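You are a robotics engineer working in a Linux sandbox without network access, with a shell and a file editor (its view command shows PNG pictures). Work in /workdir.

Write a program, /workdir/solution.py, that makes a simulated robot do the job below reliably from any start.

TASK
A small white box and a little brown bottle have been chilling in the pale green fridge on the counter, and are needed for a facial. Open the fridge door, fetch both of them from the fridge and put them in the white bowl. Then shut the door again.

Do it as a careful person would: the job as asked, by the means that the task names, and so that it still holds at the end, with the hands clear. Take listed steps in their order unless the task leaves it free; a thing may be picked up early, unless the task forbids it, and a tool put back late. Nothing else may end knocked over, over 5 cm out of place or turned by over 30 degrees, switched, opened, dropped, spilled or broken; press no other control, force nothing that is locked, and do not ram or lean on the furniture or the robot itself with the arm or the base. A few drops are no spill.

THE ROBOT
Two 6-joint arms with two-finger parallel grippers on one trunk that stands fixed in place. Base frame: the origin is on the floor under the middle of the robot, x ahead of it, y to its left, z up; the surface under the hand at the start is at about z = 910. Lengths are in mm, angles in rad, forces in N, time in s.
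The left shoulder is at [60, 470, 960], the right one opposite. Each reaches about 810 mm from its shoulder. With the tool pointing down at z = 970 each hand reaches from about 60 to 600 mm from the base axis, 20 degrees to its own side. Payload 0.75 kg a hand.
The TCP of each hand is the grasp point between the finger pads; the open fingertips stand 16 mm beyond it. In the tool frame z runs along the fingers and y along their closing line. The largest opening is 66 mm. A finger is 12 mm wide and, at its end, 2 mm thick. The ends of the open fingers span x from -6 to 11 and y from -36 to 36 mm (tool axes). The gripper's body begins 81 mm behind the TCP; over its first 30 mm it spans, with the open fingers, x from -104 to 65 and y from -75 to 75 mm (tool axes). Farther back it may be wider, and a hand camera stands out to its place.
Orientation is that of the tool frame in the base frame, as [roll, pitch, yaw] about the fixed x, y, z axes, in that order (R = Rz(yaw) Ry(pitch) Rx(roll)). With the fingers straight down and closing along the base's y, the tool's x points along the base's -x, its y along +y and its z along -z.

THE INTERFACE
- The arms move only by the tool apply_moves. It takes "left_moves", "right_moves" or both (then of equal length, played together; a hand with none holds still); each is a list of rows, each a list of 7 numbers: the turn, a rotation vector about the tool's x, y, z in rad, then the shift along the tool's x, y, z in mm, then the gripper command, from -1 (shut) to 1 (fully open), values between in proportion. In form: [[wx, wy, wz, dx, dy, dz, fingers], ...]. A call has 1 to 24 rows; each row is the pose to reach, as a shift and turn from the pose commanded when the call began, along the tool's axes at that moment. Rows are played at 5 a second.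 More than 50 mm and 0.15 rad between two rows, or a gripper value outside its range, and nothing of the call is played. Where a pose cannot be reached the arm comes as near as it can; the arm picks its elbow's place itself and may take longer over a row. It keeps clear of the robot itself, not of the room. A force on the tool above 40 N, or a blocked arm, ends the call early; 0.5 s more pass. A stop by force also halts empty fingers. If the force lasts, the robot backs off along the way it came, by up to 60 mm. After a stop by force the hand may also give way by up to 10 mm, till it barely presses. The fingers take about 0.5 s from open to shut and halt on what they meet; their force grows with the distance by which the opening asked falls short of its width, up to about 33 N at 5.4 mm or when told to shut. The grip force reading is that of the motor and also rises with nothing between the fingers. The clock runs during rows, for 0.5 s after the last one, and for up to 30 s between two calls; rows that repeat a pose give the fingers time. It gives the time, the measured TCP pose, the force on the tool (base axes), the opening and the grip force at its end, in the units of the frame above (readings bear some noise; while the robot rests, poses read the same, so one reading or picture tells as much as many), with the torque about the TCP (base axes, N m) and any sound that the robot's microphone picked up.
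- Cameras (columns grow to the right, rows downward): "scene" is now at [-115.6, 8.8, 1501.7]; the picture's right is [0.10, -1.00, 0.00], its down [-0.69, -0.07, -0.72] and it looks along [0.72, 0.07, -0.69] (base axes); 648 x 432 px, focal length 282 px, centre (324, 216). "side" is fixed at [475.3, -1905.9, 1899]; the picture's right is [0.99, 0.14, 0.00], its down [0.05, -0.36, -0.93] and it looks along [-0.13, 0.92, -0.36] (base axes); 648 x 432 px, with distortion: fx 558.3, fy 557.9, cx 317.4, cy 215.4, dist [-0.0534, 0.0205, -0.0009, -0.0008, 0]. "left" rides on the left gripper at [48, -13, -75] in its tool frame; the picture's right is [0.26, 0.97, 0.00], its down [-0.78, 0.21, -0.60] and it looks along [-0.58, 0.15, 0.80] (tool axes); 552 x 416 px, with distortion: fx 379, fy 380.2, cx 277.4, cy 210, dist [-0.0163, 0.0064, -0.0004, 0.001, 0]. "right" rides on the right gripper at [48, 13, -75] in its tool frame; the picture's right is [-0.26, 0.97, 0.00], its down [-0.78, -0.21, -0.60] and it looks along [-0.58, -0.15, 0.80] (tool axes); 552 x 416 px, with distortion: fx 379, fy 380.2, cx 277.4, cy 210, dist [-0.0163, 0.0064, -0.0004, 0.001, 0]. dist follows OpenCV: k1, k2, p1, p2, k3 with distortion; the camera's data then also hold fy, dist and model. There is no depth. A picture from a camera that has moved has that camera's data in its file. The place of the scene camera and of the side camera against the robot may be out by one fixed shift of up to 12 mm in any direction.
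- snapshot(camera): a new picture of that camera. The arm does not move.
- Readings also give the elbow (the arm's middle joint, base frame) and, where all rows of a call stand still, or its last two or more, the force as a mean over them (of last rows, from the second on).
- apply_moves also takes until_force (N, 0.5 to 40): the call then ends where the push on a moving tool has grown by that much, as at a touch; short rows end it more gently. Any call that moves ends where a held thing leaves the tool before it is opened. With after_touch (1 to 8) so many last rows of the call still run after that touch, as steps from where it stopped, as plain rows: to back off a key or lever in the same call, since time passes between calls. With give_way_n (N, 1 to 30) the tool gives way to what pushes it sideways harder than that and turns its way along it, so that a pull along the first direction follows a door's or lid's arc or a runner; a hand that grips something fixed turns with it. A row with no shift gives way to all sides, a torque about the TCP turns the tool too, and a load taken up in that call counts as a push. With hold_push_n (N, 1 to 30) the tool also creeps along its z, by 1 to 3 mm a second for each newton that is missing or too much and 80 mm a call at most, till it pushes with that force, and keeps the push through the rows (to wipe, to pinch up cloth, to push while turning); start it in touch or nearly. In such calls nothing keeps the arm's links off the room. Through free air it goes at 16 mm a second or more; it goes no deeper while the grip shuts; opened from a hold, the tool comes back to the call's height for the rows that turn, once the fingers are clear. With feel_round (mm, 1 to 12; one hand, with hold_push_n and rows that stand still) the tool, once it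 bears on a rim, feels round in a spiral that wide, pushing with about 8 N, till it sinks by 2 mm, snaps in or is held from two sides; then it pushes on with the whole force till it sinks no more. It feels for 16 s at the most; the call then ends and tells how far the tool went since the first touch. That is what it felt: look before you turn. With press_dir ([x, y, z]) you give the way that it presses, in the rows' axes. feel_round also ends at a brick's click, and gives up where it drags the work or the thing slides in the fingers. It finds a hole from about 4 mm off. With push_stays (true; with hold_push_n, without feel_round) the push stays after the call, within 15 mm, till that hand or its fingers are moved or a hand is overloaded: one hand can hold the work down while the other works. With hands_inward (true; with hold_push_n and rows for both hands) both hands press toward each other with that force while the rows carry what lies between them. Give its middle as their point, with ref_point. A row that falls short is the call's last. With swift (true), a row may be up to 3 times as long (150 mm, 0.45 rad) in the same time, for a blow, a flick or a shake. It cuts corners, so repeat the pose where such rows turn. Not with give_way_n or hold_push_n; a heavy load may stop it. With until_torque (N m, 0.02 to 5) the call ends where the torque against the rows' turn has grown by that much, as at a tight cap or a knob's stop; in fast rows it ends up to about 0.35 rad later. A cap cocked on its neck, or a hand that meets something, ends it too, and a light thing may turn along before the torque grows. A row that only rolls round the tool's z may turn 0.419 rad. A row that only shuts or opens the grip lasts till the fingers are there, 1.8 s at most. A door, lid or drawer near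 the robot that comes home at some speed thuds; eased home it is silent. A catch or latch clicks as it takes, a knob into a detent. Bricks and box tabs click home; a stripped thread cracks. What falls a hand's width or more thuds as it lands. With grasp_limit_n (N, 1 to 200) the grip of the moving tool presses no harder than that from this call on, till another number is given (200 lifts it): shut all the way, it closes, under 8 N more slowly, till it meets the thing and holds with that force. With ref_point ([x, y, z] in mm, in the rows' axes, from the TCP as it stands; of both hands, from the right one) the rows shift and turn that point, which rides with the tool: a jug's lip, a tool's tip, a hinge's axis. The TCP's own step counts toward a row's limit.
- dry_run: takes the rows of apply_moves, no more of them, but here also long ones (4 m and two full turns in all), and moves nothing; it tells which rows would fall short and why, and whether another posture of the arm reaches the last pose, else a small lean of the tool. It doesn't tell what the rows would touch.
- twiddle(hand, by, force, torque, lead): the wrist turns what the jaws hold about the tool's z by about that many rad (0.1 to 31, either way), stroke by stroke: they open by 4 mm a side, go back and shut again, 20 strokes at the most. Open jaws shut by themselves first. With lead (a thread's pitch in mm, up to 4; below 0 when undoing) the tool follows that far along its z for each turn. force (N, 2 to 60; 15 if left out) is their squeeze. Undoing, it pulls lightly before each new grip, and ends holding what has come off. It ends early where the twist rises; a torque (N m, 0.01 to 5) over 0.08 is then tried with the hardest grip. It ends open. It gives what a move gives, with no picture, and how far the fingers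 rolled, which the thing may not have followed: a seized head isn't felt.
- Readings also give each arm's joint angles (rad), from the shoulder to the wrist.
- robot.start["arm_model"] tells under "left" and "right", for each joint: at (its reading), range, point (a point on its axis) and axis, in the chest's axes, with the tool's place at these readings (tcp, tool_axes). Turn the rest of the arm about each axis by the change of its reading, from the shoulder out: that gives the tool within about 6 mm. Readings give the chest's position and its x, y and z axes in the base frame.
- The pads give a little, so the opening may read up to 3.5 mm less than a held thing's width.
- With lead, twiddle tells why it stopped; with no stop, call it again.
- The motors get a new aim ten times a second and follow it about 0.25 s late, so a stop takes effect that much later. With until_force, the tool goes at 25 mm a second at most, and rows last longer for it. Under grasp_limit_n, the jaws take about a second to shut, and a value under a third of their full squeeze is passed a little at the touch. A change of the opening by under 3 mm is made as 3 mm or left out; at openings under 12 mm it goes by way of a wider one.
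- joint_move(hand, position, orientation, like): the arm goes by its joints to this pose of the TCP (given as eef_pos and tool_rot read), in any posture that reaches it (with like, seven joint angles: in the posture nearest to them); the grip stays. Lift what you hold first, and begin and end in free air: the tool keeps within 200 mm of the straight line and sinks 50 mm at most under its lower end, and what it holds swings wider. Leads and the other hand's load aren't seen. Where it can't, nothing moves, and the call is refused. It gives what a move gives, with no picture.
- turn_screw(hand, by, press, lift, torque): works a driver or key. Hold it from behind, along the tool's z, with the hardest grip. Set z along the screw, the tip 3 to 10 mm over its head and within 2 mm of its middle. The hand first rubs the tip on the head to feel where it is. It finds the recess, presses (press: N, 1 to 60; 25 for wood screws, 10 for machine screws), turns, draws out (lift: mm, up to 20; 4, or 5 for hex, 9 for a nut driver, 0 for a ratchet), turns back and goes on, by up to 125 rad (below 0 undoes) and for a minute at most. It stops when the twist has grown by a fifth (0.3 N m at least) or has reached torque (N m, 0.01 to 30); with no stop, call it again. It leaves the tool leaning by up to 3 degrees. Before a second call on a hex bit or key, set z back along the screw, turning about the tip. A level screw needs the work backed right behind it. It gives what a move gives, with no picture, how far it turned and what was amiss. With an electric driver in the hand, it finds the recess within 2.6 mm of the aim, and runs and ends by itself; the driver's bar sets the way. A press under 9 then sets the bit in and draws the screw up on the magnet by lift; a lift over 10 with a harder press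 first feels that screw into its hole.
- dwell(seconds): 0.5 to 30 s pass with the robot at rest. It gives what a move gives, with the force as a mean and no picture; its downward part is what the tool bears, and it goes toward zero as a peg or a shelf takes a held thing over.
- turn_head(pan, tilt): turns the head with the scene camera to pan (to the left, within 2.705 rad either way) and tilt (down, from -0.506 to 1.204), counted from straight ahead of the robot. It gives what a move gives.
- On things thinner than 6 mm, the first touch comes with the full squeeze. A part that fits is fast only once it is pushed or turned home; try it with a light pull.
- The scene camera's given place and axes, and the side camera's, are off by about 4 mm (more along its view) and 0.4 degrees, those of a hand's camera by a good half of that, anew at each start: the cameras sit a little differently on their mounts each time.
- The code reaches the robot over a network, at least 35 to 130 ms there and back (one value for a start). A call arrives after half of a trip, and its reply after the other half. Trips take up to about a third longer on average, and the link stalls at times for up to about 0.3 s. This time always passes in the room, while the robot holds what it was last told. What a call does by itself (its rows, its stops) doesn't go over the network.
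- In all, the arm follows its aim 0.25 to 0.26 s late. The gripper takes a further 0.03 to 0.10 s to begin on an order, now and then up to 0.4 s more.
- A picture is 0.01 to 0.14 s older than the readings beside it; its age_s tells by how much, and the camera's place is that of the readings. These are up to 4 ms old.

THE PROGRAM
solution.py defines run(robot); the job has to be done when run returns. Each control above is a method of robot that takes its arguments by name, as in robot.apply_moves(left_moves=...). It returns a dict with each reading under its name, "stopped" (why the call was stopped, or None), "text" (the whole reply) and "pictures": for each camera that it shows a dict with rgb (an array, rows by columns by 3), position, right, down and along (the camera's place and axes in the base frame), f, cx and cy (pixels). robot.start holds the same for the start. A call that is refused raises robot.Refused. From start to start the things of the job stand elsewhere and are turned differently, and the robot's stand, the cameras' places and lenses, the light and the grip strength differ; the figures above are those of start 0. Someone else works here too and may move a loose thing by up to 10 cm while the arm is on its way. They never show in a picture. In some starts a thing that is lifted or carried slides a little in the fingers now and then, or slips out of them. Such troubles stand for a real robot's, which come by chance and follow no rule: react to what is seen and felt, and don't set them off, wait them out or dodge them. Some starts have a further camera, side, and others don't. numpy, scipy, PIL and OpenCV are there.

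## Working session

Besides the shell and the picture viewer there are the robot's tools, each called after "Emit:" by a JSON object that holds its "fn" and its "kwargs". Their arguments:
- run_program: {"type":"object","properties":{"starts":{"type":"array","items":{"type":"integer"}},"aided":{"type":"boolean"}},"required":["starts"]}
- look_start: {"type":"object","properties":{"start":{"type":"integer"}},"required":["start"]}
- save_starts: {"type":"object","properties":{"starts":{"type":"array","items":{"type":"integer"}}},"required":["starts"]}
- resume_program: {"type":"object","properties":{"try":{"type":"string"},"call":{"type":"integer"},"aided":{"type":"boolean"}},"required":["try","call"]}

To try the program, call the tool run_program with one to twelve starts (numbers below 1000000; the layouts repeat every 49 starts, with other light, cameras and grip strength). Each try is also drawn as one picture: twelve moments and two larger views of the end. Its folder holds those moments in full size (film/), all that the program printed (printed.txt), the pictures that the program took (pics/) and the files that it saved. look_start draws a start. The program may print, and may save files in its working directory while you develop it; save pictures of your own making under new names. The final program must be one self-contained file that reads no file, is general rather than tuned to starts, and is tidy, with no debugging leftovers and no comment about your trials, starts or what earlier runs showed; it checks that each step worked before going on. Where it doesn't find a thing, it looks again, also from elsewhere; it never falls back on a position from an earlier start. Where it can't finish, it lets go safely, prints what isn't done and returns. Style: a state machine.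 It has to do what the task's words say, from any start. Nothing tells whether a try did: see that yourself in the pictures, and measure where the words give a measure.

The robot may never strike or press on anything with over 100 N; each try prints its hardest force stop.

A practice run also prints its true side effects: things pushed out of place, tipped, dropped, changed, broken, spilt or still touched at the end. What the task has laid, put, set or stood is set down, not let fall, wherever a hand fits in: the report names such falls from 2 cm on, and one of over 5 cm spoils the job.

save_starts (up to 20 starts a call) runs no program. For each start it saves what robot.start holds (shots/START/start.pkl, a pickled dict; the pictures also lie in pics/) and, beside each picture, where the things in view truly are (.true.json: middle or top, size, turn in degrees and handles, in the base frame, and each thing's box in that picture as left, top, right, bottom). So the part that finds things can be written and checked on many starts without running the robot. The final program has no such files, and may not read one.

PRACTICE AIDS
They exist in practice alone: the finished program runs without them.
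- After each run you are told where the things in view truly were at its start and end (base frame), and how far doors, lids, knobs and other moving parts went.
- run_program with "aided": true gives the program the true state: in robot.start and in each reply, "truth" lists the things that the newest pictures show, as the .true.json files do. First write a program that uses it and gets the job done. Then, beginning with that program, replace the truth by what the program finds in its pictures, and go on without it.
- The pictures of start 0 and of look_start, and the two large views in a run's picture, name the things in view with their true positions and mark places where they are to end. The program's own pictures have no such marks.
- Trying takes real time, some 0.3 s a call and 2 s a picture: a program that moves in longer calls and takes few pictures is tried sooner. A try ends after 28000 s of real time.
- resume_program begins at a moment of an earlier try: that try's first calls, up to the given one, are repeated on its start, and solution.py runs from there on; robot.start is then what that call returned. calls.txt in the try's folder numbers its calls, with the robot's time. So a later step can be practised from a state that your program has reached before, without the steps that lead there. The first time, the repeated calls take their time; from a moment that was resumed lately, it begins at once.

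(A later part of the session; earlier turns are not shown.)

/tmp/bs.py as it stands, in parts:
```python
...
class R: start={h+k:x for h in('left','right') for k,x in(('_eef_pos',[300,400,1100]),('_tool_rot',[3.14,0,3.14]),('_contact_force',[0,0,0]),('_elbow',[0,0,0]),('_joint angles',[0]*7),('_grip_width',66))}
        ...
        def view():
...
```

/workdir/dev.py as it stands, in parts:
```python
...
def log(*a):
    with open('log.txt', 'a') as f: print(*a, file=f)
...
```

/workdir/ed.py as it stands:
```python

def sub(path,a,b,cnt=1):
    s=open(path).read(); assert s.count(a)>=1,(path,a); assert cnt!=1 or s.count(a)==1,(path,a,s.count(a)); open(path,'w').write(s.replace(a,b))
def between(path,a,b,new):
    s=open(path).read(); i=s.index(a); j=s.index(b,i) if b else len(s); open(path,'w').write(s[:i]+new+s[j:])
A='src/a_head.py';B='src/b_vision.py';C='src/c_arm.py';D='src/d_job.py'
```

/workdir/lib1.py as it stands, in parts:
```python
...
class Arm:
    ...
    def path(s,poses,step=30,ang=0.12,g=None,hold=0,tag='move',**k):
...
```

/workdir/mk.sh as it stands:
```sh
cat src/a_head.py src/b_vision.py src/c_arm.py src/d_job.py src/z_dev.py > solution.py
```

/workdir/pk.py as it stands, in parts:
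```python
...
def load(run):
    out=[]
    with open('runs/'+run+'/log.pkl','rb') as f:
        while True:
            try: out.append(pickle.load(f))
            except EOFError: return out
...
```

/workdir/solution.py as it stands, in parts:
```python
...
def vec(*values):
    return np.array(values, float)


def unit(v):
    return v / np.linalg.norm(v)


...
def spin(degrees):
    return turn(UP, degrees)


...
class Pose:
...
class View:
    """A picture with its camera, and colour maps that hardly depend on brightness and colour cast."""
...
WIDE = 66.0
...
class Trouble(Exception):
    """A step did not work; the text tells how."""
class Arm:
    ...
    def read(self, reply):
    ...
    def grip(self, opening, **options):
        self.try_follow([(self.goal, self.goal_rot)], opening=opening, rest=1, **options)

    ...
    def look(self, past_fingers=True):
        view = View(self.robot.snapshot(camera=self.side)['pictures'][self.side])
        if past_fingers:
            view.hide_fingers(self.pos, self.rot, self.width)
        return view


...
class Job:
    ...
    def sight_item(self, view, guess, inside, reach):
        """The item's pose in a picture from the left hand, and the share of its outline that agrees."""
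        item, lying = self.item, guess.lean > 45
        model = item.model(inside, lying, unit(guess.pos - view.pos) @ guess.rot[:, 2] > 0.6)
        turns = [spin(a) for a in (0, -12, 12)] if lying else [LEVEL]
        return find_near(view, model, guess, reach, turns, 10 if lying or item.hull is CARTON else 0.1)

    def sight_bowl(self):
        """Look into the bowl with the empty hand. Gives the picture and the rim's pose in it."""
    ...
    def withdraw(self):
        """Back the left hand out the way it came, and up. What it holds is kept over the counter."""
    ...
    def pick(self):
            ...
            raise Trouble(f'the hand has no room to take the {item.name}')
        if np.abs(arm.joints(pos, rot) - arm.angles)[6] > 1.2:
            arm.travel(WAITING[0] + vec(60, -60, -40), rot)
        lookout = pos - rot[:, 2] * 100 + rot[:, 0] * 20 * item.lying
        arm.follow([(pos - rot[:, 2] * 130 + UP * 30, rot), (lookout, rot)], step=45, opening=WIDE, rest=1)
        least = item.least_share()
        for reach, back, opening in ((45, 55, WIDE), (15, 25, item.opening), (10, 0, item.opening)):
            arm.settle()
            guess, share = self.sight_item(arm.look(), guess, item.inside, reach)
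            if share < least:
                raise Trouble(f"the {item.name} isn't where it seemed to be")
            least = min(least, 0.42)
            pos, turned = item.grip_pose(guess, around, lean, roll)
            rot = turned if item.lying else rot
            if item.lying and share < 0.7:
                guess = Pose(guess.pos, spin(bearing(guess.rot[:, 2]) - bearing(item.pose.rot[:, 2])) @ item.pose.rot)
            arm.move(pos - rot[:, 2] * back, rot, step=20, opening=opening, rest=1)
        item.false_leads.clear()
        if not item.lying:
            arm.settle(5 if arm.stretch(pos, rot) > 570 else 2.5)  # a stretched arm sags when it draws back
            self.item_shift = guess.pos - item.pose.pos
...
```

View /workdir/m.png

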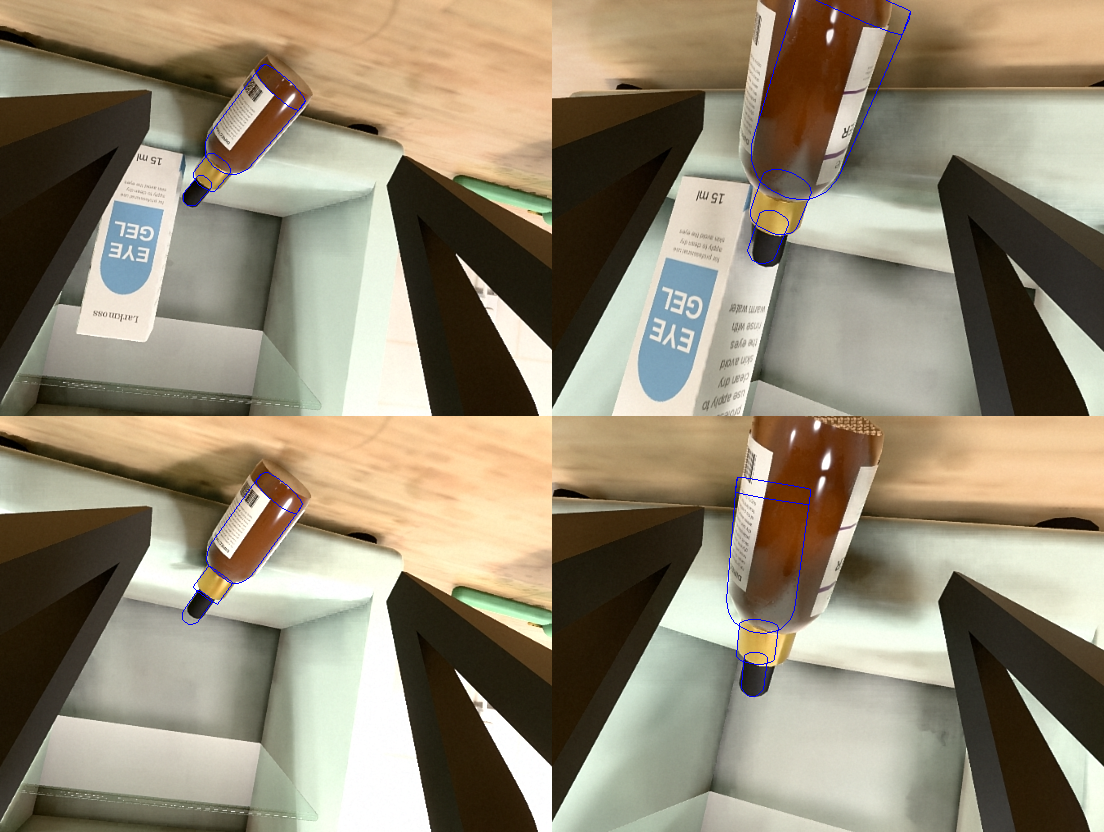

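```bash
cd /workdir && cp -r src src_077 && sed -n '/def see_held/,/# -- states/p' src/d_job.py && sed -n 78,92p runs/077_start3272/calls.txt | cut -c1-160 && cat src/c_arm.py
```

```text
    def see_held(self, view):
        """The held item's pose in the hand's axes. It may have slid or swung in the fingers, but more likely hasn't."""
        arm, item, (around, lean) = self.left, self.item, self.plan
        hand = Pose(arm.pos, arm.rot)
        last = Pose(hand.at(self.held.pos), arm.rot @ self.held.rot)

        def doubt(pose):
            return item.steadiness * Pose(pose.pos, last.rot.T @ pose.rot).lean + 0.003 * np.linalg.norm(pose.pos - last.pos)

        model = [(name, part - UP * item.grip_height) for name, part in item.in_hand]
        turns = [arm.rot @ tool(0, lean + a, 180).T @ spin(b) for a in sorted(span(70, 7), key=abs) if -25 < lean + a < 95
                 for b in item.headings_in_hand(arm.width, around)]
        between_pads = hand.at(grid(np.arange(-18, 28, 3), span(3, 3), np.arange(-18, 28, 3)))
        seen, share = best_fit(view, model, between_pads, turns, 9, 4, (4, 4, 4), doubt)
        log('   held', arm.rot.T @ (seen.pos - arm.pos), Rotation.from_matrix(tool(0, lean, 180) @ arm.rot.T @ seen.rot).as_euler('zyx', degrees=True), 'q%.2f' % share)
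        head_down = item.hull is FLASK and item.lying and abs(around) > 90
        if share < 0.38 or head_down:
            seen = last
        view.hide(seen.at(item.hull - UP * item.grip_height), 12)
        self.held = Pose(hand.local(seen.pos), arm.rot.T @ seen.rot)
        return Pose(self.held.at(-UP * item.grip_height), self.held.rot)

    def plan_rest(self, held):
        """How to rest the held item in the bowl, as upright as the hand has room for.

        Gives the fingers' lean, the hand's place and the item's pose, both from the bowl's foot.
        """
        item, plans = self.item, []
        hand = np.r_[finger_points(self.left.width), HAND_BODY]
        for lean in np.arange(13, 80, 1.5):
            rot = self.askew.T @ self.over_bowl(lean)[0]
            pose = Pose(vec(0, 0, 0), rot @ held.rot)
            pose = pose.moved(self.free_spot(item, pose.yaw) * np.clip(1.3 - pose.lean / 30, 0, 1))
            pose = pose.moved(-UP * height_over_bowl(pose.at(item.hull)))
            pos = pose.pos - rot @ held.pos
            plans.append((min(height_over_bowl(Pose(pos, rot).at(hand)), 6) - 0.2 * pose.lean, lean, pos, pose))
        log('   rest', *[(round(p[0], 1), p[1], p[2], round(p[3].lean)) for p in [max(plans, key=lambda plan: plan[0])]])
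        return max(plans, key=lambda plan: plan[0])[1:]

    def withdraw(self):
        """Back the left hand out the way it came, and up. What it holds is kept over the counter."""
        def over_counter(pos):
            beyond = COUNTER_EDGE + 50 - self.fridge.local(pos - self.item_shift)[0]
            return pos + self.fridge.rot[:, 0] * np.clip(beyond, 0, 90) * self.holding()

        arm, waiting = self.left, over_counter(WAITING[0])
        if arm.pos[2] < waiting[2] - 40:
            back = over_counter(arm.goal - arm.goal_rot[:, 2] * 90)
            if np.hypot(*arm.wrist(back, arm.goal_rot)[:2]) < 170:
                back = arm.goal
            arm.try_follow([(back + UP * 15, arm.goal_rot), (flat(back) + UP * max(back[2] + 15, COUNTER + 230), arm.goal_rot)])
        if np.linalg.norm(arm.pos - waiting) > 150:
            arm.try_follow([((arm.goal + waiting * 2) / 3, arm.goal_rot)], step=45)
        arm.travel(waiting, WAITING[1])

    # -- states
78 91.4 s apply_moves
79 92.6 s apply_moves
80 93.5 s apply_moves
81 95.5 s apply_moves
82 96.8 s apply_moves
83 98.4 s apply_moves
84 99.8 s apply_moves
85 101.0 s apply_moves
86 101.1 s snapshot
87 103.0 s apply_moves
88 103.1 s snapshot
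89 103.3 s snapshot
90 105.0 s apply_moves
91 106.2 s apply_moves
92 106.3 s snapshot

# ---------------------------------------------------------------- arms

UPPER_ARM, FOREARM, HAND = np.hypot(60, 300), 300.0, 200.0
CRANK = np.arctan2(60, 300)
FULL_STRETCH = 604.0
WIDE = 66.0
SAG = vec(0, 0, 4)
CAMERA, SIGHT = vec(48, -13, -75), vec(-0.58, 0.15, 0.8)


class Trouble(Exception):
    """A step did not work; the text tells how."""


class Arm:
    """One arm. Its poses are in its own readings: the head camera's frame plus `shift`.

    `goal` is where the hand should be, and `aim`, which is the goal plus `lead`, is what the motors are told.
    """

    def __init__(self, robot, side):
        self.robot, self.side = robot, side
        self.sign = 1 if side == 'left' else -1
        self.shoulder = vec(60, 470 * self.sign, 960)
        self.home = vec(260, 450 * self.sign, 1200), tool(0, 75)
        self.lead, self.shift, self.opening = SAG, vec(0, 0, 0), WIDE
        self.heard_click = False
        self.read(robot.start)
        self.stay()

    def read(self, reply):
        self.pos = np.array(reply[self.side + '_eef_pos'], float)
        self.rot = Rotation.from_euler('xyz', reply[self.side + '_tool_rot']).as_matrix()
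        self.force = np.array(reply[self.side + '_contact_force'], float)
        self.elbow = np.array(reply[self.side + '_elbow'], float)
        self.angles = np.array(reply[self.side + '_joint angles'], float)
        self.width = reply[self.side + '_grip_width']
        self.stopped = reply.get('stopped')
        self.fell_short = 'out of reach' in reply.get('text', '')
        self.heard_click |= any('heard' in line and 'click' in line for line in reply.get('text', '').splitlines())

    def stay(self):
        """After a stop the robot aims at where the hand is."""
        self.aim, self.goal, self.goal_rot = self.pos.copy(), self.pos - self.lead, self.rot.copy()

    def links(self):
        """Convex lumps that the arm stays within."""
        ends = ((self.shoulder, 100), (self.elbow, 80), (self.pos - self.rot[:, 2] * HAND, 70),
                (self.pos - self.rot[:, 2] * 90, 130), (self.pos, 60))
        balls = [rounded(middle - radius, middle + radius, radius) for middle, radius in ends]
        return [np.r_[a, b] for a, b in zip(balls, balls[1:])]

    def wrist(self, pos, rot):
        return pos - rot[:, 2] * HAND - self.shoulder

    def stretch(self, pos, rot):
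        return np.linalg.norm(self.wrist(pos, rot))

    def joints(self, pos, rot):
        """Joint angles (rad) with the elbow up and the wrist bent the usual way."""
        w = self.wrist(pos, rot)
        bend = np.arccos(np.clip((w @ w - UPPER_ARM ** 2 - FOREARM ** 2) / (2 * UPPER_ARM * FOREARM), -1, 1))
        lean = np.arctan2(np.hypot(w[0], w[1]), w[2]) - np.arctan2(FOREARM * np.sin(bend), UPPER_ARM + FOREARM * np.cos(bend))
        m = (spin(bearing(w)) @ turn((0, 1, 0), np.degrees(lean + bend))).T @ rot
        s = -self.sign
        return vec(s * np.radians(bearing(w)), lean - CRANK, 0, bend + CRANK, s * np.arctan2(m[1, 2], m[0, 2]),
                   np.arccos(np.clip(m[2, 2], -1, 1)), s * np.arctan2(m[2, 1], -m[2, 0]))

    def pose_at(self, q):
        """The inverse of `joints`."""
        s = -self.sign
        upper, lower = (Rotation.from_euler('ZY', (s * q[0], lean)) for lean in (q[1] + CRANK, q[1] + q[3]))
        rot = (lower * Rotation.from_euler('ZYZ', (s * q[4], q[5], s * q[6]))).as_matrix()
        return self.shoulder + upper.apply(UP * UPPER_ARM) + lower.apply(UP * FOREARM) + rot[:, 2] * HAND, rot

    def leeway(self, pos, rot):
        """How far the pose is from the ends of the arm's reach and joints, and from a straight wrist, roughly in mm."""
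        q = self.joints(pos, rot)
        return min(0.6 * (600 - self.stretch(pos, rot)), 60 * (q[5] - 0.3), 60 * (2.15 - q[5]), 120 * (3.02 - abs(q[6])))

    def within_reach(self, pos, rot):
        w = self.wrist(pos, rot)
        return pos - unit(w) * max(0, np.linalg.norm(w) - FULL_STRETCH)

    def swivelled(self, pos, rot, left, down):
        """The pose after a turn of the whole arm about its shoulder."""
        swing = spin(left) @ turn(unit(np.cross(UP, pos - self.shoulder)), down)
        return self.shoulder + swing @ (pos - self.shoulder), swing @ rot

    def try_follow(self, poses, step=30, opening=None, rest=0, **options):
        """Go through the poses in straight lines. False if the robot stopped on the way, or could not get near the last."""
        if opening is not None:
            self.opening = min(opening, WIDE)
        path, pos0, rot0 = [], self.aim, self.goal_rot
        for pos, rot in poses:
            pos = self.within_reach(pos + self.lead, rot)
            swing = Rotation.from_matrix(rot0.T @ rot).as_rotvec()
            n = int(max(np.linalg.norm(pos - pos0) / step, np.linalg.norm(swing) / 0.12)) + 1
            path += [(pos0 + (pos - pos0) * f, rot0 @ Rotation.from_rotvec(swing * f).as_matrix())
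                     for f in np.arange(1, n + 1) / n]
            pos0, rot0 = pos, rot
        path += path[-1:] * rest
        self.goal = np.array(poses[-1][0], float)
        while path:
            part, path = path[:24], path[24:]
            axes = self.goal_rot.T
            rows = [[*Rotation.from_matrix(axes @ rot).as_rotvec().tolist(), *(axes @ (pos - self.aim)).tolist(),
                     float(self.opening / WIDE * 2 - 1)] for pos, rot in part]
            self.read(self.robot.apply_moves(**{self.side + '_moves': rows}, **options))
            if self.stopped:
                self.stay()
                return False
            if self.fell_short:
                self.aim, self.goal_rot = self.pos + SAG, self.rot.copy()
                return np.linalg.norm(self.pos - self.goal) < 25
            self.aim, self.goal_rot = part[-1]
        return True

    def follow(self, poses, **options):
        self.try_follow(poses, **options)
        if self.stopped:
            raise Trouble(f'the {self.side} arm was stopped: {self.stopped}')

    def move(self, pos, rot=None, **options):
        self.follow([(pos, self.goal_rot if rot is None else rot)], **options)

    def settle(self, tolerance=2.5, tries=2):
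        """In free air, aim past the goal by as much as the soft joints fall short of it."""
        for _ in range(tries):
            miss = self.within_reach(self.goal, self.goal_rot) - self.pos
            if np.linalg.norm(miss) < tolerance:
                break
            self.lead = np.clip(self.lead + 0.8 * miss, (-9, -9, -8), (9, 9, 18))
            self.try_follow([(self.goal, self.goal_rot)], rest=1)

    def relax(self):
        """Stop pushing sideways."""
        self.lead = UP * self.lead[2]
        self.try_follow([(flat(self.pos) + UP * self.goal[2], self.goal_rot)], step=12, rest=1)

    def grip(self, opening, **options):
        self.try_follow([(self.goal, self.goal_rot)], opening=opening, rest=1, **options)

    def travel(self, pos, rot, **options):
        """Go to a pose through free air; by the joints where the wrist has far to turn."""
        self.lead = SAG
        if np.abs(self.joints(pos, rot) - self.angles)[4:].max() < 1.2:
            self.move(pos, rot, step=45, **options)
        if np.linalg.norm(self.pos - pos) > 35 or np.trace(self.rot.T @ rot) < 2.9:
            try:
                self.joint_move(pos, rot)
            except self.robot.Refused:
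                self.follow([self.pose_at(q) for q in np.linspace(self.joints(self.pos, self.rot), self.joints(pos, rot), 12)], step=45)

    def joint_move(self, pos, rot):
        self.read(self.robot.joint_move(hand=self.side, position=(pos + self.lead).tolist(), like=self.joints(pos, rot).tolist(),
                                        orientation=Rotation.from_matrix(rot).as_euler('xyz').tolist()))
        if self.stopped:
            self.stay()
            raise Trouble(f'the {self.side} arm was stopped: {self.stopped}')
        self.aim, self.goal, self.goal_rot = pos + self.lead, pos.copy(), rot

    def park(self):
        self.travel(*self.home, opening=WIDE)

    def vantage(self, target, rot, distance):
        """Where the hand has to be for its camera to face the target from that far."""
        return target - rot @ ((CAMERA + SIGHT * distance) * (1, self.sign, 1))

    def look(self, past_fingers=True):
        view = View(self.robot.snapshot(camera=self.side)['pictures'][self.side])
        if past_fingers:
            view.hide_fingers(self.pos, self.rot, self.width)
        return view
```

```bash
cd /workdir && diff -r src src_077 && echo same && cat > /tmp/e.py <<'E'
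import sys
sys.path.insert(0,'/workdir')
from ed import *
sub(D,"""        model = item.model(inside, lying, unit(guess.pos - view.pos) @ guess.rot[:, 2] > 0.6)
""","""        from_foot = unit(guess.pos - view.pos) @ guess.rot[:, 2] > (0.6 if guess.lean > 70 else 0.25)
        model = item.model(inside, lying, from_foot)
""")
sub(D,"""            guess, share = self.sight_item(arm.look(), guess, item.inside, reach)
            log('   item', guess.pos - item.pose.pos, Rotation.from_matrix(guess.rot @ item.pose.rot.T).as_rotvec() * 57.3, 'q%.2f' % share)
            if share < least:
                raise Trouble(f"the {item.name} isn't where it seemed to be")
""","""            seen, share = self.sight_item(arm.look(), guess, item.inside, reach)
            log('   item', seen.pos - item.pose.pos, Rotation.from_matrix(seen.rot @ item.pose.rot.T).as_rotvec() * 57.3, 'q%.2f' % share)
            if share >= least:
                guess = seen
            elif back == 55 or not 45 < item.pose.lean < 70:  # from close by, a propped item overfills the picture
                raise Trouble(f"the {item.name} isn't where it seemed to be")
""")
E
python3 /tmp/e.py && sh mk.sh && cat > /tmp/h3272.py <<'E'

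import json
_J2 = Job
class Job(_J2):
    def survey(self):
        f='/workdir/runs/077_start3272/pics/078_scene'
        d=json.load(open(f+'.json')); d['rgb']=cv2.imread(f+'.png')[...,::-1]
        self.before=View(d)
        self.fridge=Pose(vec(670,0,910),spin(0)); self.bowl=Pose(vec(487,308,910)); self.bowl_at_first=self.bowl.pos
        self.angle=95; self.door_is_shut=False
        self.item=self.items[0]; self.item.way_out=[1]; self.tries['bottle']=1; self.tries['lift']=1
        self.left.grip(WIDE); self.withdraw(); self.sight_bowl()
        self.left.shift=self.item_shift=self.bowl_shift
        return 'find_item'
    def shut_door(self):
        return 'finish'
E
cat /tmp/h3272.py >> solution.py; ls runs/077_start3272 | tr '\n' ' '
```

```text
same
calls.txt film film.png pics printed.txt solution.py 
```

Emit:
{"fn": "resume_program", "kwargs": {"try": "077_start3272", "call": 85, "aided": true}}

```text
start 3272: the program ran to its end; ended at 204 s after 86 calls; force stops 0; side effects: lavender oil bottle was let fall 4 cm into its place; picture: runs/078_start3272/film.png
truly, at the start (base frame, mm): skincare fridge door middle [513.0, 1.0, 1070.0], turned to 0.0 degrees (shut 0.0, open 115.0); manicure soak bowl middle [487.0, 308.0, 938.0], turned 2.0 degrees; cooling globe middle [450.0, 460.0, 972.0], turned 90.0 degrees; jade roller middle [600.0, 283.0, 918.0], turned 180.0 degrees; jade roller stone middle [600.0, 345.0, 921.0], turned to 1.6 degrees (shut 0.0, open 360.0); cooling globe middle [570.0, 460.0, 972.0], turned 90.0 degrees
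truly, at the end (base frame, mm): skincare fridge door middle [364.0, -131.0, 1070.0], turned to 96.0 degrees (shut 0.0, open 115.0); lavender oil bottle middle [489.0, 314.0, 932.0], turned -144.0 degrees; manicure soak bowl middle [486.0, 308.0, 938.0], turned 2.0 degrees; eye gel box middle [491.0, 283.0, 977.0], turned 99.0 degrees; cooling globe middle [450.0, 460.0, 972.0], turned 90.0 degrees; coconut oil bottle middle [480.0, 560.0, 979.0], turned -90.0 degrees; cooling globe middle [570.0, 460.0, 972.0], turned 90.0 degrees; jade roller stone middle [600.0, 345.0, 921.0], turned to 1.6 degrees (shut 0.0, open 360.0); jade roller middle [600.0, 283.0, 918.0], turned 180.0 degrees
truly, parts that move: skincare fridge door turns from 0 (shut) to 115 (open) degrees: 0 at the start, 0 to 96 on the way, 96 at the end; jade roller stone turns from 0 (shut) to 360 (open) degrees: 1.6 at the start, 1.6 to 1.6 on the way, 1.6 at the end; massage oil warmer power switch turns from -10 (shut) to 10 (open) degrees: -10 at the start, -10 to -10 on the way, -10 at the end
Not done: the door may not be shut
```

```bash
cd /workdir && cut -c1-200 runs/078_start3272/log.txt | sed -e 's/ q \[.*\]//' | sed -n 1,110p; ls runs/078_start3272/pics | grep png | tr '\n' ' '
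```

```text
== survey
1 survey.grip l t102 at [ 281.2  298.5 1206.2] err [-0.7  1.   3.6] lead [0. 0. 4.] F [ 0.8 -8.6  6.8] w 66.0 gf 0.1 
2 survey.withdraw.travel l t103 at [ 278.3  300.7 1204.5] err [-1.7  0.7  4.5] lead [0. 0. 4.] F [ 5.4 -7.4  8.1] w 66.0 gf 0.1 
3 survey.sight_bowl l t105 at [ 439.3  312.8 1078.3] err [-2.8  8.1  8.3] lead [0. 0. 4.] F [-5.   1.6  2.6] w 66.0 gf 0.0 
4 survey.sight_bowl.overview SNAP scene door [364, -131, 1070] 96.0 | bowl [487, 308, 938] 2.0 | fridge [669, -1, 1065] -91.0 | bottle [513, 23, 952] 137.0 47| box [548, -20, 1010] 90.0 |
   see_bowl [497.5 316.2 910. ] q0.96 s0.55
5 survey.sight_bowl.look SNAP left door [364, -131, 1070] 96.0 | bowl [487, 308, 938] 2.0 | fridge [669, -1, 1065] -91.0 | bottle [513, 23, 952] 137.0 47| box [548, -20, 1010] 90.0 |
   spot_bowl [-19.6 -26.1   4.8] [ 1.3 -0.3 -0. ] q0.88
== find_item
6 find_item.grip l t106 at [ 439.4  312.8 1078.2] err [-2.7  8.1  8.2] lead [0. 0. 4.] F [-3.   1.2  2.8] w 66.0 gf 0.1 
7 find_item.withdraw l t108 at [ 359.9  303.6 1135.1] err [-0.9  4.9 -4.9] lead [0. 0. 4.] F [ 3.6  0.  -8.9] w 66.0 gf 0.1 
8 find_item.withdraw.travel l t109 at [ 281.   301.7 1197.8] err [ 1.   1.7 -2.2] lead [0. 0. 4.] F [ 3.1 -2.5 -7.4] w 66.0 gf 0.0 
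9 find_item.overviews.overview SNAP scene door [364, -131, 1070] 96.0 | bowl [487, 308, 938] 2.0 | fridge [669, -1, 1065] -91.0 | bottle [513, 23, 952] 137.0 47| box [548, -20, 1010] 90.0 |
   see_bowl [497.3 317.9 910. ] q0.93 s0.70
   see_cabinet [677.7   8.3 910. ] -0.8 q0.75 s0.42
   see_in_fridge bottle [ 650.9   95.7 1004.5] s0.17
   see_in_fridge box [ 557.4  -14.  1010.5] s0.47
== search
10 search.see_in_bowl.sight_bowl l t111 at [ 427.7  293.7 1079.5] err [-5.2  6.5  4.7] lead [0. 0. 4.] F [-9.   7.1 -2.5] w 66.0 gf 0.0 
11 see_in_bowl.sight_bowl.overview SNAP scene door [364, -131, 1070] 96.0 | bowl [487, 308, 938] 2.0 | fridge [669, -1, 1065] -91.0 | bottle [513, 23, 952] 137.0 47| box [548, -20, 1010] 90.0 |
   see_bowl [497.8 316.2 910. ] q0.93 s0.50
12 see_in_bowl.sight_bowl.look SNAP left door [364, -131, 1070] 96.0 | bowl [487, 308, 938] 2.0 | fridge [669, -1, 1065] -91.0 | bottle [513, 23, 952] 137.0 47| box [548, -20, 1010] 90.0 |
   spot_bowl [-18.1 -26.9   5.2] [ 1.1 -0.4 -0. ] q0.85
   marks bottle 0
13 search.withdraw l t113 at [ 349.6  280.8 1136.7] err [-2.1  1.8 -3.3] lead [0. 0. 4.] F [ 2.8 -1.7 -8.6] w 66.0 gf 0.0 
14 search.withdraw.travel l t114 at [ 280.8  302.5 1198.9] err [ 0.8  2.5 -1.1] lead [0. 0. 4.] F [ 1.7 -0.9 -7.8] w 66.0 gf 0.1 
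15 search.overview SNAP scene door [364, -131, 1070] 96.0 | bowl [487, 308, 938] 2.0 | fridge [669, -1, 1065] -91.0 | bottle [513, 23, 952] 137.0 47| box [548, -20, 1010] 90.0 |
   see_anywhere bottle False 90 600 [ 444.  -248.   924.5] [-0.9  0.5  0. ] s0.24 q0.61
   see_anywhere bottle False 0 870 [524.   20.  956.5] [0. 0. 1.] s0.23 q0.70
   see_anywhere bottle True 90 790 [562.3  49.9 972.5] [-0.3 -1.   0. ] s0.12 q0.17
   see_anywhere bottle True 0 501 [ 542.9   98.2 1004.5] [0. 0. 1.] s0.02 q0.11
   see_anywhere bottle False 50 243 [524.   28.4 951. ] [ 0.7 -0.3  0.6] s0.33 q0.87
16 search.withdraw.travel l t116 at [ 279.5  302.6 1201. ] err [-0.5  2.6  1. ] lead [0. 0. 4.] F [ 2.8 -1.3 -7.9] w 66.0 gf 0.1 
== pick
   plan bottle merit -15.4 -160.0 50.0 0.0 room 16 stretch 547
17 pick.travel.joint_move l t120 at [ 338.2  241.1 1158.1] err [ 58.2 -58.9 -41.9] lead [0. 0. 4.] F [-6.3  8.4 -6.8] w 66.0 gf 0.1 
18 pick l t122 at [391.8   6.7 995.6] err [-4.6 -2.5  0.8] lead [0. 0. 4.] F [ 0.3 -3.4  5.9] w 66.0 gf 0.1 
19 pick.settle l t123 at [396.    9.2 993.5] err [-0.4 -0.  -1.3] lead [3.7 2.  3.3] F [-0.1 -4.7  6.9] w 66.0 gf 0.0 
20 pick.look SNAP left door [364, -131, 1070] 96.0 | bowl [487, 308, 938] 2.0 | fridge [669, -1, 1065] -91.0 | bottle [513, 23, 952] 137.0 47| box [548, -20, 1010] 90.0 |
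   item [-11.1 -24.5   7.1] [ -3.    1.8 -11.3] q0.53
21 pick l t126 at [453.7  21.1 980. ] err [-0.   2.1 -3.6] lead [3.7 2.  3.3] F [-0.2 -3.   3.8] w 66.0 gf 0.0 
22 pick.settle l t127 at [453.5  20.7 980.3] err [-0.2  1.7 -3.3] lead [3.7 0.3 6.2] F [-9.3 16.5 -2.8] w 66.0 gf 0.1 
23 pick.settle l t128 at [454.7  19.2 984.3] err [1.  0.2 0.7] lead [ 3.8 -1.   8.9] F [-9.6 17.3 -2.2] w 66.0 gf 0.0 
24 pick.look SNAP left door [364, -131, 1070] 96.0 | bowl [487, 308, 938] 2.0 | fridge [669, -1, 1065] -91.0 | bottle [513, 23, 952] 137.0 47| box [548, -20, 1010] 90.0 |
   item [-13.8 -23.3   6.9] [ 4.8 -7.5 -6. ] q0.49
25 pick l t129 at [478.   17.2 968.4] err [ 2.3 -1.6  5.6] lead [ 3.8 -1.   8.9] F [ 1.2 -4.5  4.3] w 54.1 gf 0.0 
26 pick.settle l t130 at [476.9  20.1 961.1] err [ 1.2  1.3 -1.7] lead [2.  0.2 4.5] F [ 3.  -5.   5.8] w 51.1 gf 0.0 
27 pick.look SNAP left door [364, -131, 1070] 96.0 | bowl [487, 308, 938] 2.0 | fridge [669, -1, 1065] -91.0 | bottle [513, 23, 952] 137.0 47| box [548, -20, 1010] 90.0 |
   item [-20.9 -24.   10.1] [ -5.7  -4.5 -20.8] q0.44
28 pick l t132 at [488.4  14.8 950.4] err [-0.1  0.2  1. ] lead [2.  0.2 4.5] F [-3.5  3.2  2.6] w 51.1 gf 0.0 
29 pick.grip l t134 at [488.5  14.1 949.6] err [ 0.  -0.5  0.2] lead [2.  0.2 4.5] F [-3.8  2.7  3.5] w 29.9 gf 14.6 
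== lift
30 lift.carry l t135 at [486.6  17.4 951.2] err [  0.3   2.  -28.2] lead [2.  0.2 4.5] F [-1.8  3.3 -7.6] w 29.3 gf 12.3 
31 lift.settle l t136 at [487.2  16.5 959.5] err [  0.9   1.1 -19.9] lead [ 1.8 -1.4 18. ] F [  0.2   0.4 -10.6] w 29.3 gf 12.4 
32 lift.carry l t138 at [ 482.4   16.2 1048. ] err [  4.8  -2.2 -21.4] lead [ 1.8 -1.4 18. ] F [ 0.5  0.1 -9.2] w 29.3 gf 12.6 
== place
33 place.withdraw l t140 at [ 418.2   31.3 1132.8] err [ 5.7 -9.8 -9.5] lead [ 1.8 -1.4 18. ] F [ 10.4 -16.2   3.3] w 29.1 gf 12.2 
34 place.withdraw l t141 at [ 372.9  203.  1188.5] err [  7.1 -10.1   7.7] lead [ 1.8 -1.4 18. ] F [  6.9 -10.8   8. ] w 29.1 gf 11.5 
35 withdraw.travel.joint_move l t145 at [ 344.8  294.5 1195.6] err [-21.   81.4  14.8] lead [0. 0. 4.] F [  3.5 -10.8   7.9] w 29.1 gf 16.0 
36 place.carry l t147 at [ 342.7  300.1 1068.4] err [0.2 1.  6.2] lead [0. 0. 4.] F [-2.8 -0.8  6.3] w 29.1 gf 15.5 
37 place.carry l t148 at [ 369.2  282.3 1062.4] err [-1.1  3.8  0.2] lead [0. 0. 4.] F [-1.7  5.7  1.5] w 29.1 gf 15.5 
38 place.overviews.overview SNAP scene door [364, -131, 1070] 96.0 | bowl [487, 308, 938] 2.0 | fridge [669, -1, 1065] -91.0 | bottle [380, 300, 1046] -163.0 172| box [548, -20, 1010] 90.0 |
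   see_bowl [501.4 316.5 910. ] q0.83 s0.53
39 place.look SNAP left door [364, -131, 1070] 96.0 | bowl [487, 308, 938] 2.0 | fridge [669, -1, 1065] -91.0 | bottle [381, 300, 1045] -163.0 172| box [548, -20, 1010] 90.0 |
   held [15.4  4.2 -1.3] [-2.3 -9.8 -2.7] q0.16
   rest (np.float64(2.8), np.float64(23.5), array([22. ,  2.5, 76.6]), 16)
40 place.carry l t151 at [ 494.4  291.  1067.8] err [-3.  -0.4 -4. ] lead [0. 0. 4.] F [-10.7   5.9  -3.9] w 29.1 gf 15.8 
41 place.overviews.overview SNAP scene door [364, -131, 1070] 96.0 | bowl [487, 308, 938] 2.0 | fridge [669, -1, 1065] -91.0 | bottle [500, 308, 1049] -163.0 158| box [548, -20, 1010] 90.0 |
   see_bowl [498.5 316.  910. ] q0.73 s0.40
42 place.look SNAP left door [364, -131, 1070] 96.0 | bowl [487, 308, 938] 2.0 | fridge [669, -1, 1065] -91.0 | bottle [501, 308, 1049] -163.0 158| box [548, -20, 1010] 90.0 |
   held [16.2  4.9  0.4] [-0.4 -0.2 -1.5] q0.15
   rest (np.float64(2.8), np.float64(23.5), array([22. ,  2.5, 76.6]), 16)
43 place.carry l t154 at [ 500.   290.6 1015.5] err [ 0.5 -0.8  1.7] lead [0. 0. 4.] F [ 0.2 -2.9  5.5] w 29.1 gf 14.9 
44 place.carry l t156 at [503.4 291.4 990. ] err [ 0.9 -0.3  1.2] lead [0. 0. 4.] F [ 0.7 -1.9  6.1] w 29.1 gf 15.2 
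45 place.grip l t157 at [503.3 291.7 989.4] err [0.8 0.  0.6] lead [0. 0. 4.] F [-0.1 -1.5  5.3] w 45.1 gf 0.0 
46 place l t158 at [ 472.3  287.1 1016.6] err [  1.7  -1.4 -11.2] lead [0. 0. 4.] F [12.  -7.5 -3.1] w 45.1 gf 0.0 
47 place.see_in_bowl.sight_bowl l t159 at [ 435.9  285.4 1061. ] err [  0.2   0.6 -14.2] lead [0. 0. 4.] F [ 2.6  0.3 -9. ] w 66.0 gf 0.2 
48 see_in_bowl.sight_bowl.overview SNAP scene door [364, -131, 1070] 96.0 | bowl [486, 308, 938] 2.0 | fridge [669, -1, 1065] -91.0 | bottle [489, 312, 932] -147.0 100| box [548, -20, 1010] 90.0 |
   see_bowl [497.7 316.3 910. ] q0.73 s0.44
49 see_in_bowl.sight_bowl.look SNAP left door [364, -131, 1070] 96.0 | bowl [486, 308, 938] 2.0 | fridge [669, -1, 1065] -91.0 | bottle [489, 312, 932] -147.0 100| box [548, -20, 1010] 90.0 |
   spot_bowl [-18.2 -26.7   5.1] [ 1.1 -0.2  0.1] q0.84
   marks bottle 3258
   in bowl: standing 0.16 lying 0.53 [-1.   0.3  0. ]
== find_item
50 find_item.grip l t162 at [ 436.1  285.1 1061.9] err [  0.4   0.3 -13.3] lead [0. 0. 4.] F [ 2.7 -0.8 -7.8] w 66.0 gf 0.0 
51 find_item.withdraw l t163 at [ 355.8  275.8 1128.8] err [  1.3  -0.9 -11.2] lead [0. 0. 4.] F [ 2.9 -0.3 -8.4] w 66.0 gf 0.0 
52 find_item.withdraw.travel l t164 at [ 281.3  299.5 1195. ] err [ 1.3 -0.5 -5. ] lead [0. 0. 4.] F [ 2.9 -1.3 -7.9] w 66.0 gf 0.1 
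53 find_item.overviews.overview SNAP scene door [364, -131, 1070] 96.0 | bowl [486, 308, 938] 2.0 | fridge [669, -1, 1065] -91.0 | bottle [489, 312, 932] -147.0 100| box [548, -20, 1010] 90.0 |
   see_bowl [496.8 318.  910. ] q0.93 s0.70
   see_cabinet [677.   8. 910.] -0.7 q0.83 s0.43
   see_in_fridge box [ 556.7  -14.5 1010.5] s0.43
== pick
   plan box merit 14.3 -20.0 25.0 0.0 room 15 stretch 569
54 pick l t168 at [ 454.3   -6.9 1074.9] err [-2.9  2.4 -5.6] lead [0. 0. 4.] F [-10.   14.6  -2.5] w 66.0 gf 0.1 
55 pick.settle l t169 at [ 456.8  -11.  1079.1] err [-0.4 -1.7 -1.4] lead [ 2.3 -2.   8.5] F [-9.1 17.  -4.3] w 66.0 gf 0.1 
56 pick.look SNAP left door [364, -131, 1070] 96.0 | bowl [486, 308, 938] 2.0 | fridge [669, -1, 1065] -91.0 | bottle [489, 312, 932] -147.0 100| box [548, -20, 1010] 90.0 |
   item [-22.6 -23.9  11.2] [-0.2 -3.4 -3. ] q0.83
57 pick l t171 at [ 491.8  -22.6 1067.1] err [ 0.9 -0.9 -1.1] lead [ 2.3 -2.   8.5] F [-11.8  17.   -3.6] w 66.0 gf 0.1 
58 pick.look SNAP left door [364, -131, 1070] 96.0 | bowl [486, 308, 938] 2.0 | fridge [669, -1, 1065] -91.0 | bottle [489, 312, 932] -147.0 100| box [548, -20, 1010] 90.0 |
   item [-21.5 -21.7  10. ] [ 0.3 -3.3 -2.6] q0.88
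59 pick l t172 at [ 518.8  -28.6 1052.1] err [ 1.2  0.7 -2.2] lead [ 2.3 -2.   8.5] F [-12.9  19.3  -3.1] w 66.0 gf 0.0 
60 pick.settle l t173 at [ 519.1  -29.6 1055. ] err [ 1.5 -0.3  0.7] lead [ 1.3 -2.5 10.3] F [-10.   16.9  -3. ] w 66.0 gf 0.0 
61 pick.look SNAP left door [364, -131, 1070] 96.0 | bowl [486, 308, 938] 2.0 | fridge [669, -1, 1065] -91.0 | bottle [489, 312, 932] -147.0 100| box [548, -20, 1010] 90.0 |
   item [-20.9 -20.3   9. ] [ 0.5 -3.1 -2.3] q0.88
62 pick l t174 at [ 538.7  -33.6 1041.6] err [-0.7  2.3 -1.1] lead [ 1.3 -2.5 10.3] F [-14.3  20.1  -2. ] w 66.0 gf 0.1 
63 pick.settle l t176 at [ 541.1  -37.2 1043.1] err [ 1.7 -1.3  0.4] lead [ 1.9 -4.3 11.2] F [-14.8  21.9  -4. ] w 66.0 gf 0.0 
64 pick.grip l t179 at [ 541.2  -38.1 1043.9] err [ 1.8 -2.2  1.2] lead [ 1.9 -4.3 11.2] F [-4.8  7.1  1.4] w 34.6 gf 7.7 
== lift
65 lift.carry l t180 at [ 539.   -37.7 1061. ] err [  2.1  -2.8 -11.7] lead [ 1.9 -4.3 11.2] F [-10.1  15.9  -6.8] w 34.6 gf 7.8 
66 lift.carry l t181 at [ 523.3  -34.  1058.4] err [  5.   -6.1 -26.3] lead [ 1.9 -4.3 11.2] F [ 16.7 -25.9   3.3] w 34.6 gf 8.1 
107_scene.png 108_left.png 112_scene.png 114_scene.png 115_left.png 118_scene.png 124_left.png 128_left.png 132_left.png 145_scene.png 146_left.png 148_scene.png 149_left.png 156_scene.png 157_left.png 161_scene.png 164_left.png 166_left.png 170_left.png 180_scene.png 181_left.png 183_scene.png 184_left.png 191_scene.png 192_left.png 196_scene.png 
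```

View /workdir/runs/078_start3272/film.png

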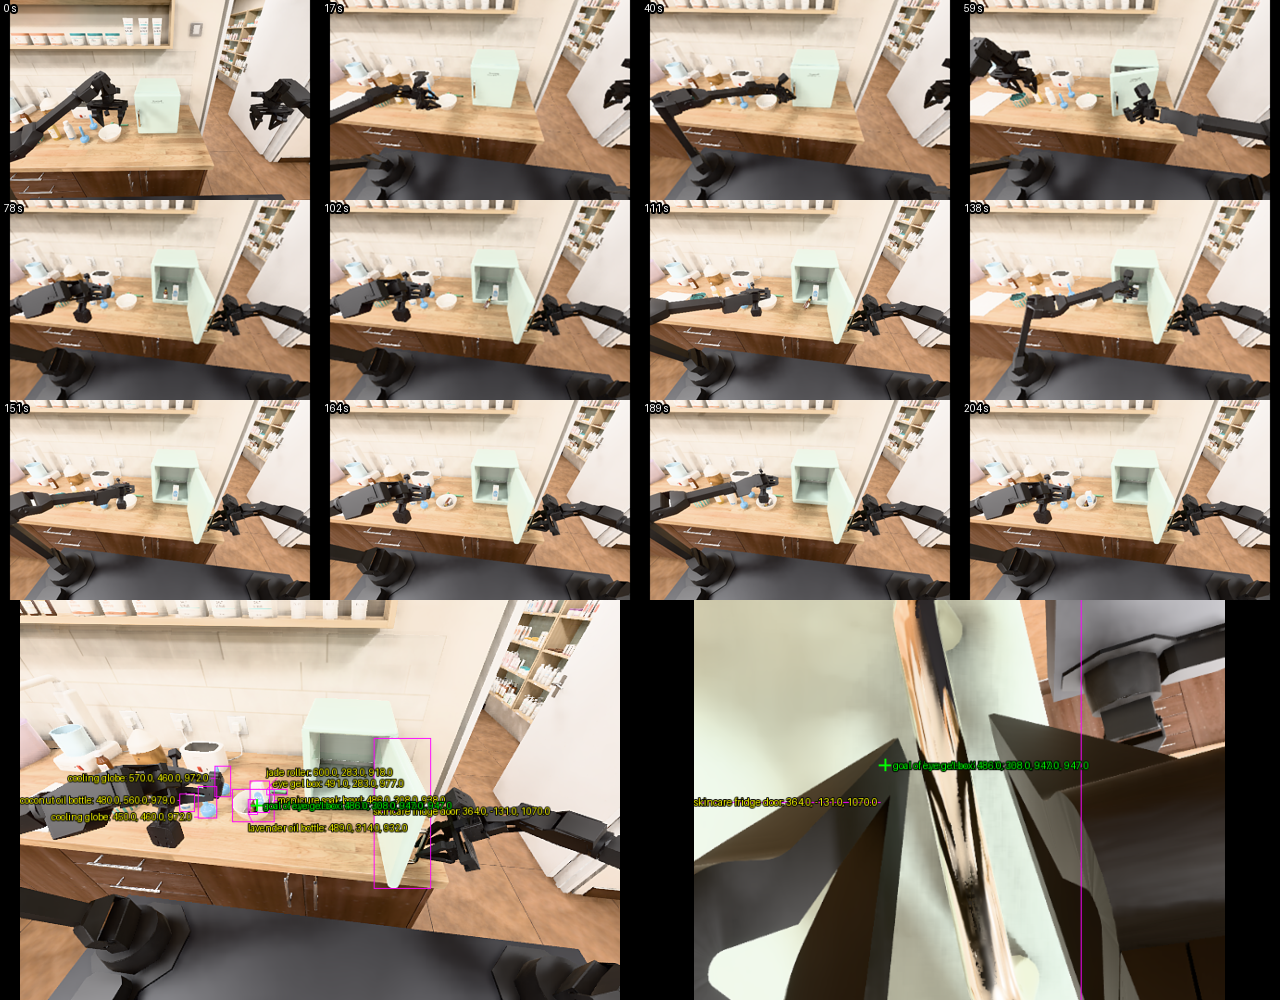

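```bash
cd /workdir && sh mk.sh && sed -n '/^_J2 = Job/,$p' runs/069_start3222/solution.py > /tmp/h3222.py && echo >> solution.py && cat /tmp/h3222.py >> solution.py && python3 -c "import ast;ast.parse(open('solution.py').read())" && ls runs/068_start3222
```

```text
calls.txt
film
film.png
log.pkl
log.txt
pics
printed.txt
solution.py
```

Emit:
{"fn": "resume_program", "kwargs": {"try": "068_start3222", "call": 85, "aided": true}}

```text
start 3222: the program ran to its end; ended at 278 s after 144 calls; force stops 0; side effects: mini fridge door is still touched; lavender oil bottle was let fall 3 cm into its place; picture: runs/079_start3222/film.png
truly, at the start (base frame, mm): skincare fridge door middle [463.0, -49.0, 1070.0], turned to 0.0 degrees (shut 0.0, open 115.0); manicure soak bowl middle [350.0, 259.0, 938.0], turned -55.0 degrees; skincare fridge middle [620.0, -50.0, 1065.0], turned -90.0 degrees; jade roller middle [550.0, 233.0, 918.0], turned 180.0 degrees; cooling globe middle [400.0, 410.0, 972.0], turned 90.0 degrees; jade roller stone middle [550.0, 295.0, 921.0], turned to 1.6 degrees (shut 0.0, open 360.0)
truly, at the end (base frame, mm): skincare fridge door middle [316.0, -184.0, 1070.0], turned to 96.1 degrees (shut 0.0, open 115.0); lavender oil bottle middle [348.0, 260.0, 930.0], turned 67.0 degrees; manicure soak bowl middle [349.0, 259.0, 938.0], turned -55.0 degrees; eye gel box middle [316.0, 234.0, 969.0], turned -89.0 degrees; cooling globe middle [400.0, 410.0, 972.0], turned 90.0 degrees; coconut oil bottle middle [430.0, 510.0, 979.0], turned -90.0 degrees; cooling globe middle [520.0, 410.0, 972.0], turned 90.0 degrees; jade roller stone middle [550.0, 295.0, 921.0], turned to 1.6 degrees (shut 0.0, open 360.0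); jade roller middle [550.0, 233.0, 918.0], turned 180.0 degrees; almond oil bottle middle [430.0, 610.0, 979.0], turned -90.0 degrees
truly, parts that move: skincare fridge door turns from 0 (shut) to 115 (open) degrees: 0 at the start, 0 to 96.8 on the way, 96.1 at the end; jade roller stone turns from 0 (shut) to 360 (open) degrees: 1.6 at the start, 1.6 to 1.6 on the way, 1.6 at the end; massage oil warmer power switch turns from -10 (shut) to 10 (open) degrees: -10 at the start, -10 to -10 on the way, -10 at the end
lift: the box slipped out of the fingers
lift: the box slipped out of the fingers
Not done: the door may not be shut
```

```bash
cd /workdir && cut -c1-230 runs/079_start3222/log.txt | sed -e 's/ q \[.*\]//' | grep -E "^==|^!!|plan|item \[|pick.grip|pick.look|lift|held|rest" | sed -e 's/door \[[^|]*|//; s/bowl \[[^|]*|//; s/fridge \[[^|]*|//' | cut -c1-150
```

```text
== survey
== find_item
== search
== pick
   plan bottle merit -12.8 170.0 45.0 0.0 room 17 stretch 524
15 pick.look SNAP left   bottle [460, 37, 952] -37.0 50| box [500, -70, 1010] 90.0 | 
   item [-24.  -13.7  11.9] [ 0.3  0.2 -0.9] q0.62
19 pick.look SNAP left   bottle [460, 37, 952] -36.0 50| box [500, -70, 1010] 90.0 | 
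   item [-19.9 -12.6   8.2] [ 7.5 -3.8  3.1] q0.55
22 pick.look SNAP left   bottle [460, 37, 952] -36.0 50| box [500, -70, 1010] 90.0 | 
   item [-29.8 -12.2   9. ] [-2.1 -1.1 -0.7] q0.49
24 pick.grip l t126 at [437.4  25.  946.7] err [ 0.6  1.1 -3.5] lead [ 1.6 -0.6  5. ] F [-5.   6.3  2.5] w 29.2 gf 13.8 
== lift
25 lift.carry l t127 at [435.7  26.5 954.8] err [  1.    2.6 -25.4] lead [ 1.6 -0.6  5. ] F [-1.8  3.6 -8.3] w 29.2 gf 14.2 
26 lift.settle l t128 at [436.   23.7 967.3] err [  1.3  -0.2 -12.9] lead [ 0.8 -2.7 18. ] F [-0.8  3.6 -7.3] w 29.2 gf 13.3 
27 lift.carry l t130 at [ 429.6   18.2 1058.3] err [  3.4  -5.6 -11.9] lead [ 0.8 -2.7 18. ] F [-0.6  3.6 -8.4] w 29.2 gf 13.6 
== place
   held [ 11.6   2.8 -10.8] [ 0.  -4.7 -2.7] q0.18
   rest (np.float64(2.1), np.float64(22.0), array([21.7, -3.8, 75.4]), 20)
   held [-23.2   2.8   6.5] [ -5.  -36.   -8.1] q0.34
   rest (np.float64(2.1), np.float64(22.0), array([21.7, -3.9, 75.4]), 20)
== find_item
== pick
   plan box merit 11.7 -25.0 22.5 0.0 room 14 stretch 571
52 pick.look SNAP left   bottle [348, 260, 931] 65.0 95| box [500, -70, 1010] 90.0 | 
   item [-28.4 -13.9  15.4] [-2.5 -2.8 -0.8] q0.84
54 pick.look SNAP left   bottle [348, 260, 931] 65.0 95| box [500, -70, 1010] 90.0 | 
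   item [-28.2 -13.1  13.4] [-2.  -2.4 -0.3] q0.87
56 pick.look SNAP left   bottle [348, 260, 931] 65.0 95| box [500, -70, 1010] 90.0 | 
   item [-28.5 -13.2  11.7] [-2.1 -2.1 -0.5] q0.90
59 pick.grip l t168 at [ 495.5  -83.3 1045.1] err [ 0.4 -0.2 -0.6] lead [ 2.2 -0.8 11.2] F [-8.  15.2 -0.1] w 41.4 gf 6.7 
== lift
60 lift.carry l t169 at [ 494.9  -83.  1069.5] err [ 2.3 -1.1 -6.2] lead [ 2.2 -0.8 11.2] F [-10.4  21.9  -6.6] w 41.4 gf 6.3 
61 lift.carry l t170 at [ 480.  -80. 1060.] err [  5.8  -6.8 -27.7] lead [ 2.2 -0.8 11.2] F [ 14.1 -26.7   0.3] w 41.4 gf 6.4 
62 lift.carry l t173 at [ 417.2  -51.4 1095.6] err [  5.7  -7.7 -20.1] lead [ 2.2 -0.8 11.2] F [-4.6 10.9 -4.5] w 12.9 gf 0.4 STOP stopped in row 5 (l
!! lift: the box slipped out of the fingers
== find_item
== search
== pick
   plan box merit -39.9 -20.0 10.0 0.0 room -1 stretch 565
82 pick.look SNAP left   bottle [348, 260, 931] 65.0 95| box [442, -63, 953] 84.0 57| 
   item [-27.2  -7.9   0.4] [ 6.4 19.5  6.3] q0.92
84 pick.look SNAP left   bottle [348, 260, 931] 65.0 95| box [442, -63, 953] 84.0 57| 
   item [-30.3  -8.9  -2.2] [ 7.1 19.9  6.2] q0.85
86 pick.look SNAP left   bottle [348, 260, 931] 65.0 95| box [442, -63, 953] 84.0 57| 
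   item [-32.6  -8.9  -3. ] [ 6.7 19.4  6.3] q0.77
90 pick.grip l t207 at [460.7 -76.6 981.1] err [ 2.1 -0.2 12.7] lead [-0.6  1.2 -8. ] F [  5.2 -11.8  12.2] w 43.5 gf 6.4 
== lift
91 lift.carry l t209 at [456.5 -72.7 981.2] err [ -0.3   2.4 -17.2] lead [-0.6  1.2 -8. ] F [-3.7  6.7 -5.7] w 43.4 gf 7.2 
92 lift.carry l t212 at [ 451.3  -70.1 1063.5] err [  1.6  -0.4 -24.9] lead [-0.6  1.2 -8. ] F [-2.9  5.7 -3. ] w 16.1 gf 0.0 STOP stopped in row 7 (l
!! lift: the box slipped out of the fingers
== find_item
== search
== pick
   plan box merit 15.0 -180.0 50.0 0.0 room 24 stretch 524
111 pick.look SNAP left   bottle [348, 260, 931] 65.0 95| box [432, -86, 950] 68.0 64| 
   item [-30.6 -14.6  15. ] [ 9.6 -2.9  6.8] q0.86
114 pick.look SNAP left   bottle [348, 260, 931] 65.0 95| box [432, -87, 950] 68.0 65| 
   item [-28.4 -14.9  13.4] [10.1 -3.4  7.9] q0.95
117 pick.look SNAP left   bottle [348, 260, 931] 65.0 95| box [432, -88, 950] 68.0 65| 
   item [-28.7 -15.7  11.9] [ 9.9 -3.9  8.1] q0.85
119 pick.grip l t246 at [400.5 -86.2 952.1] err [ 0.8 -1.2 -0.4] lead [ 2.1 -2.6  9.9] F [-6.8 14.4  0.6] w 36.6 gf 6.9 
== lift
120 lift.carry l t248 at [399.9 -84.2 960.1] err [  2.3  -0.3 -22.4] lead [ 2.1 -2.6  9.9] F [-1.5  7.1 -6.5] w 36.6 gf 6.8 
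121 lift.settle l t249 at [397.5 -85.4 964.7] err [ -0.1  -1.5 -17.8] lead [ 0.3 -2.4 18. ] F [-1.3  3.7 -8.7] w 36.6 gf 6.7 
122 lift.carry l t251 at [ 390.5  -86.5 1053. ] err [  1.   -6.8 -19.5] lead [ 0.3 -2.4 18. ] F [-0.3  2.  -8.9] w 36.6 gf 6.5 
== place
   held [1.3 0.8 6.7] [  0.9 -22.8   0.9] q0.70
   rest (np.float64(5.5), np.float64(44.5), array([-12.9, -27.6,  94.9]), 3)
   held [1.5 0.7 6.9] [  0.6 -21.3   0.1] q0.60
   rest (np.float64(5.6), np.float64(43.0), array([-13.3, -27.3,  95.2]), 2)
== find_item
== clear_way
== shut_door
== finish
```

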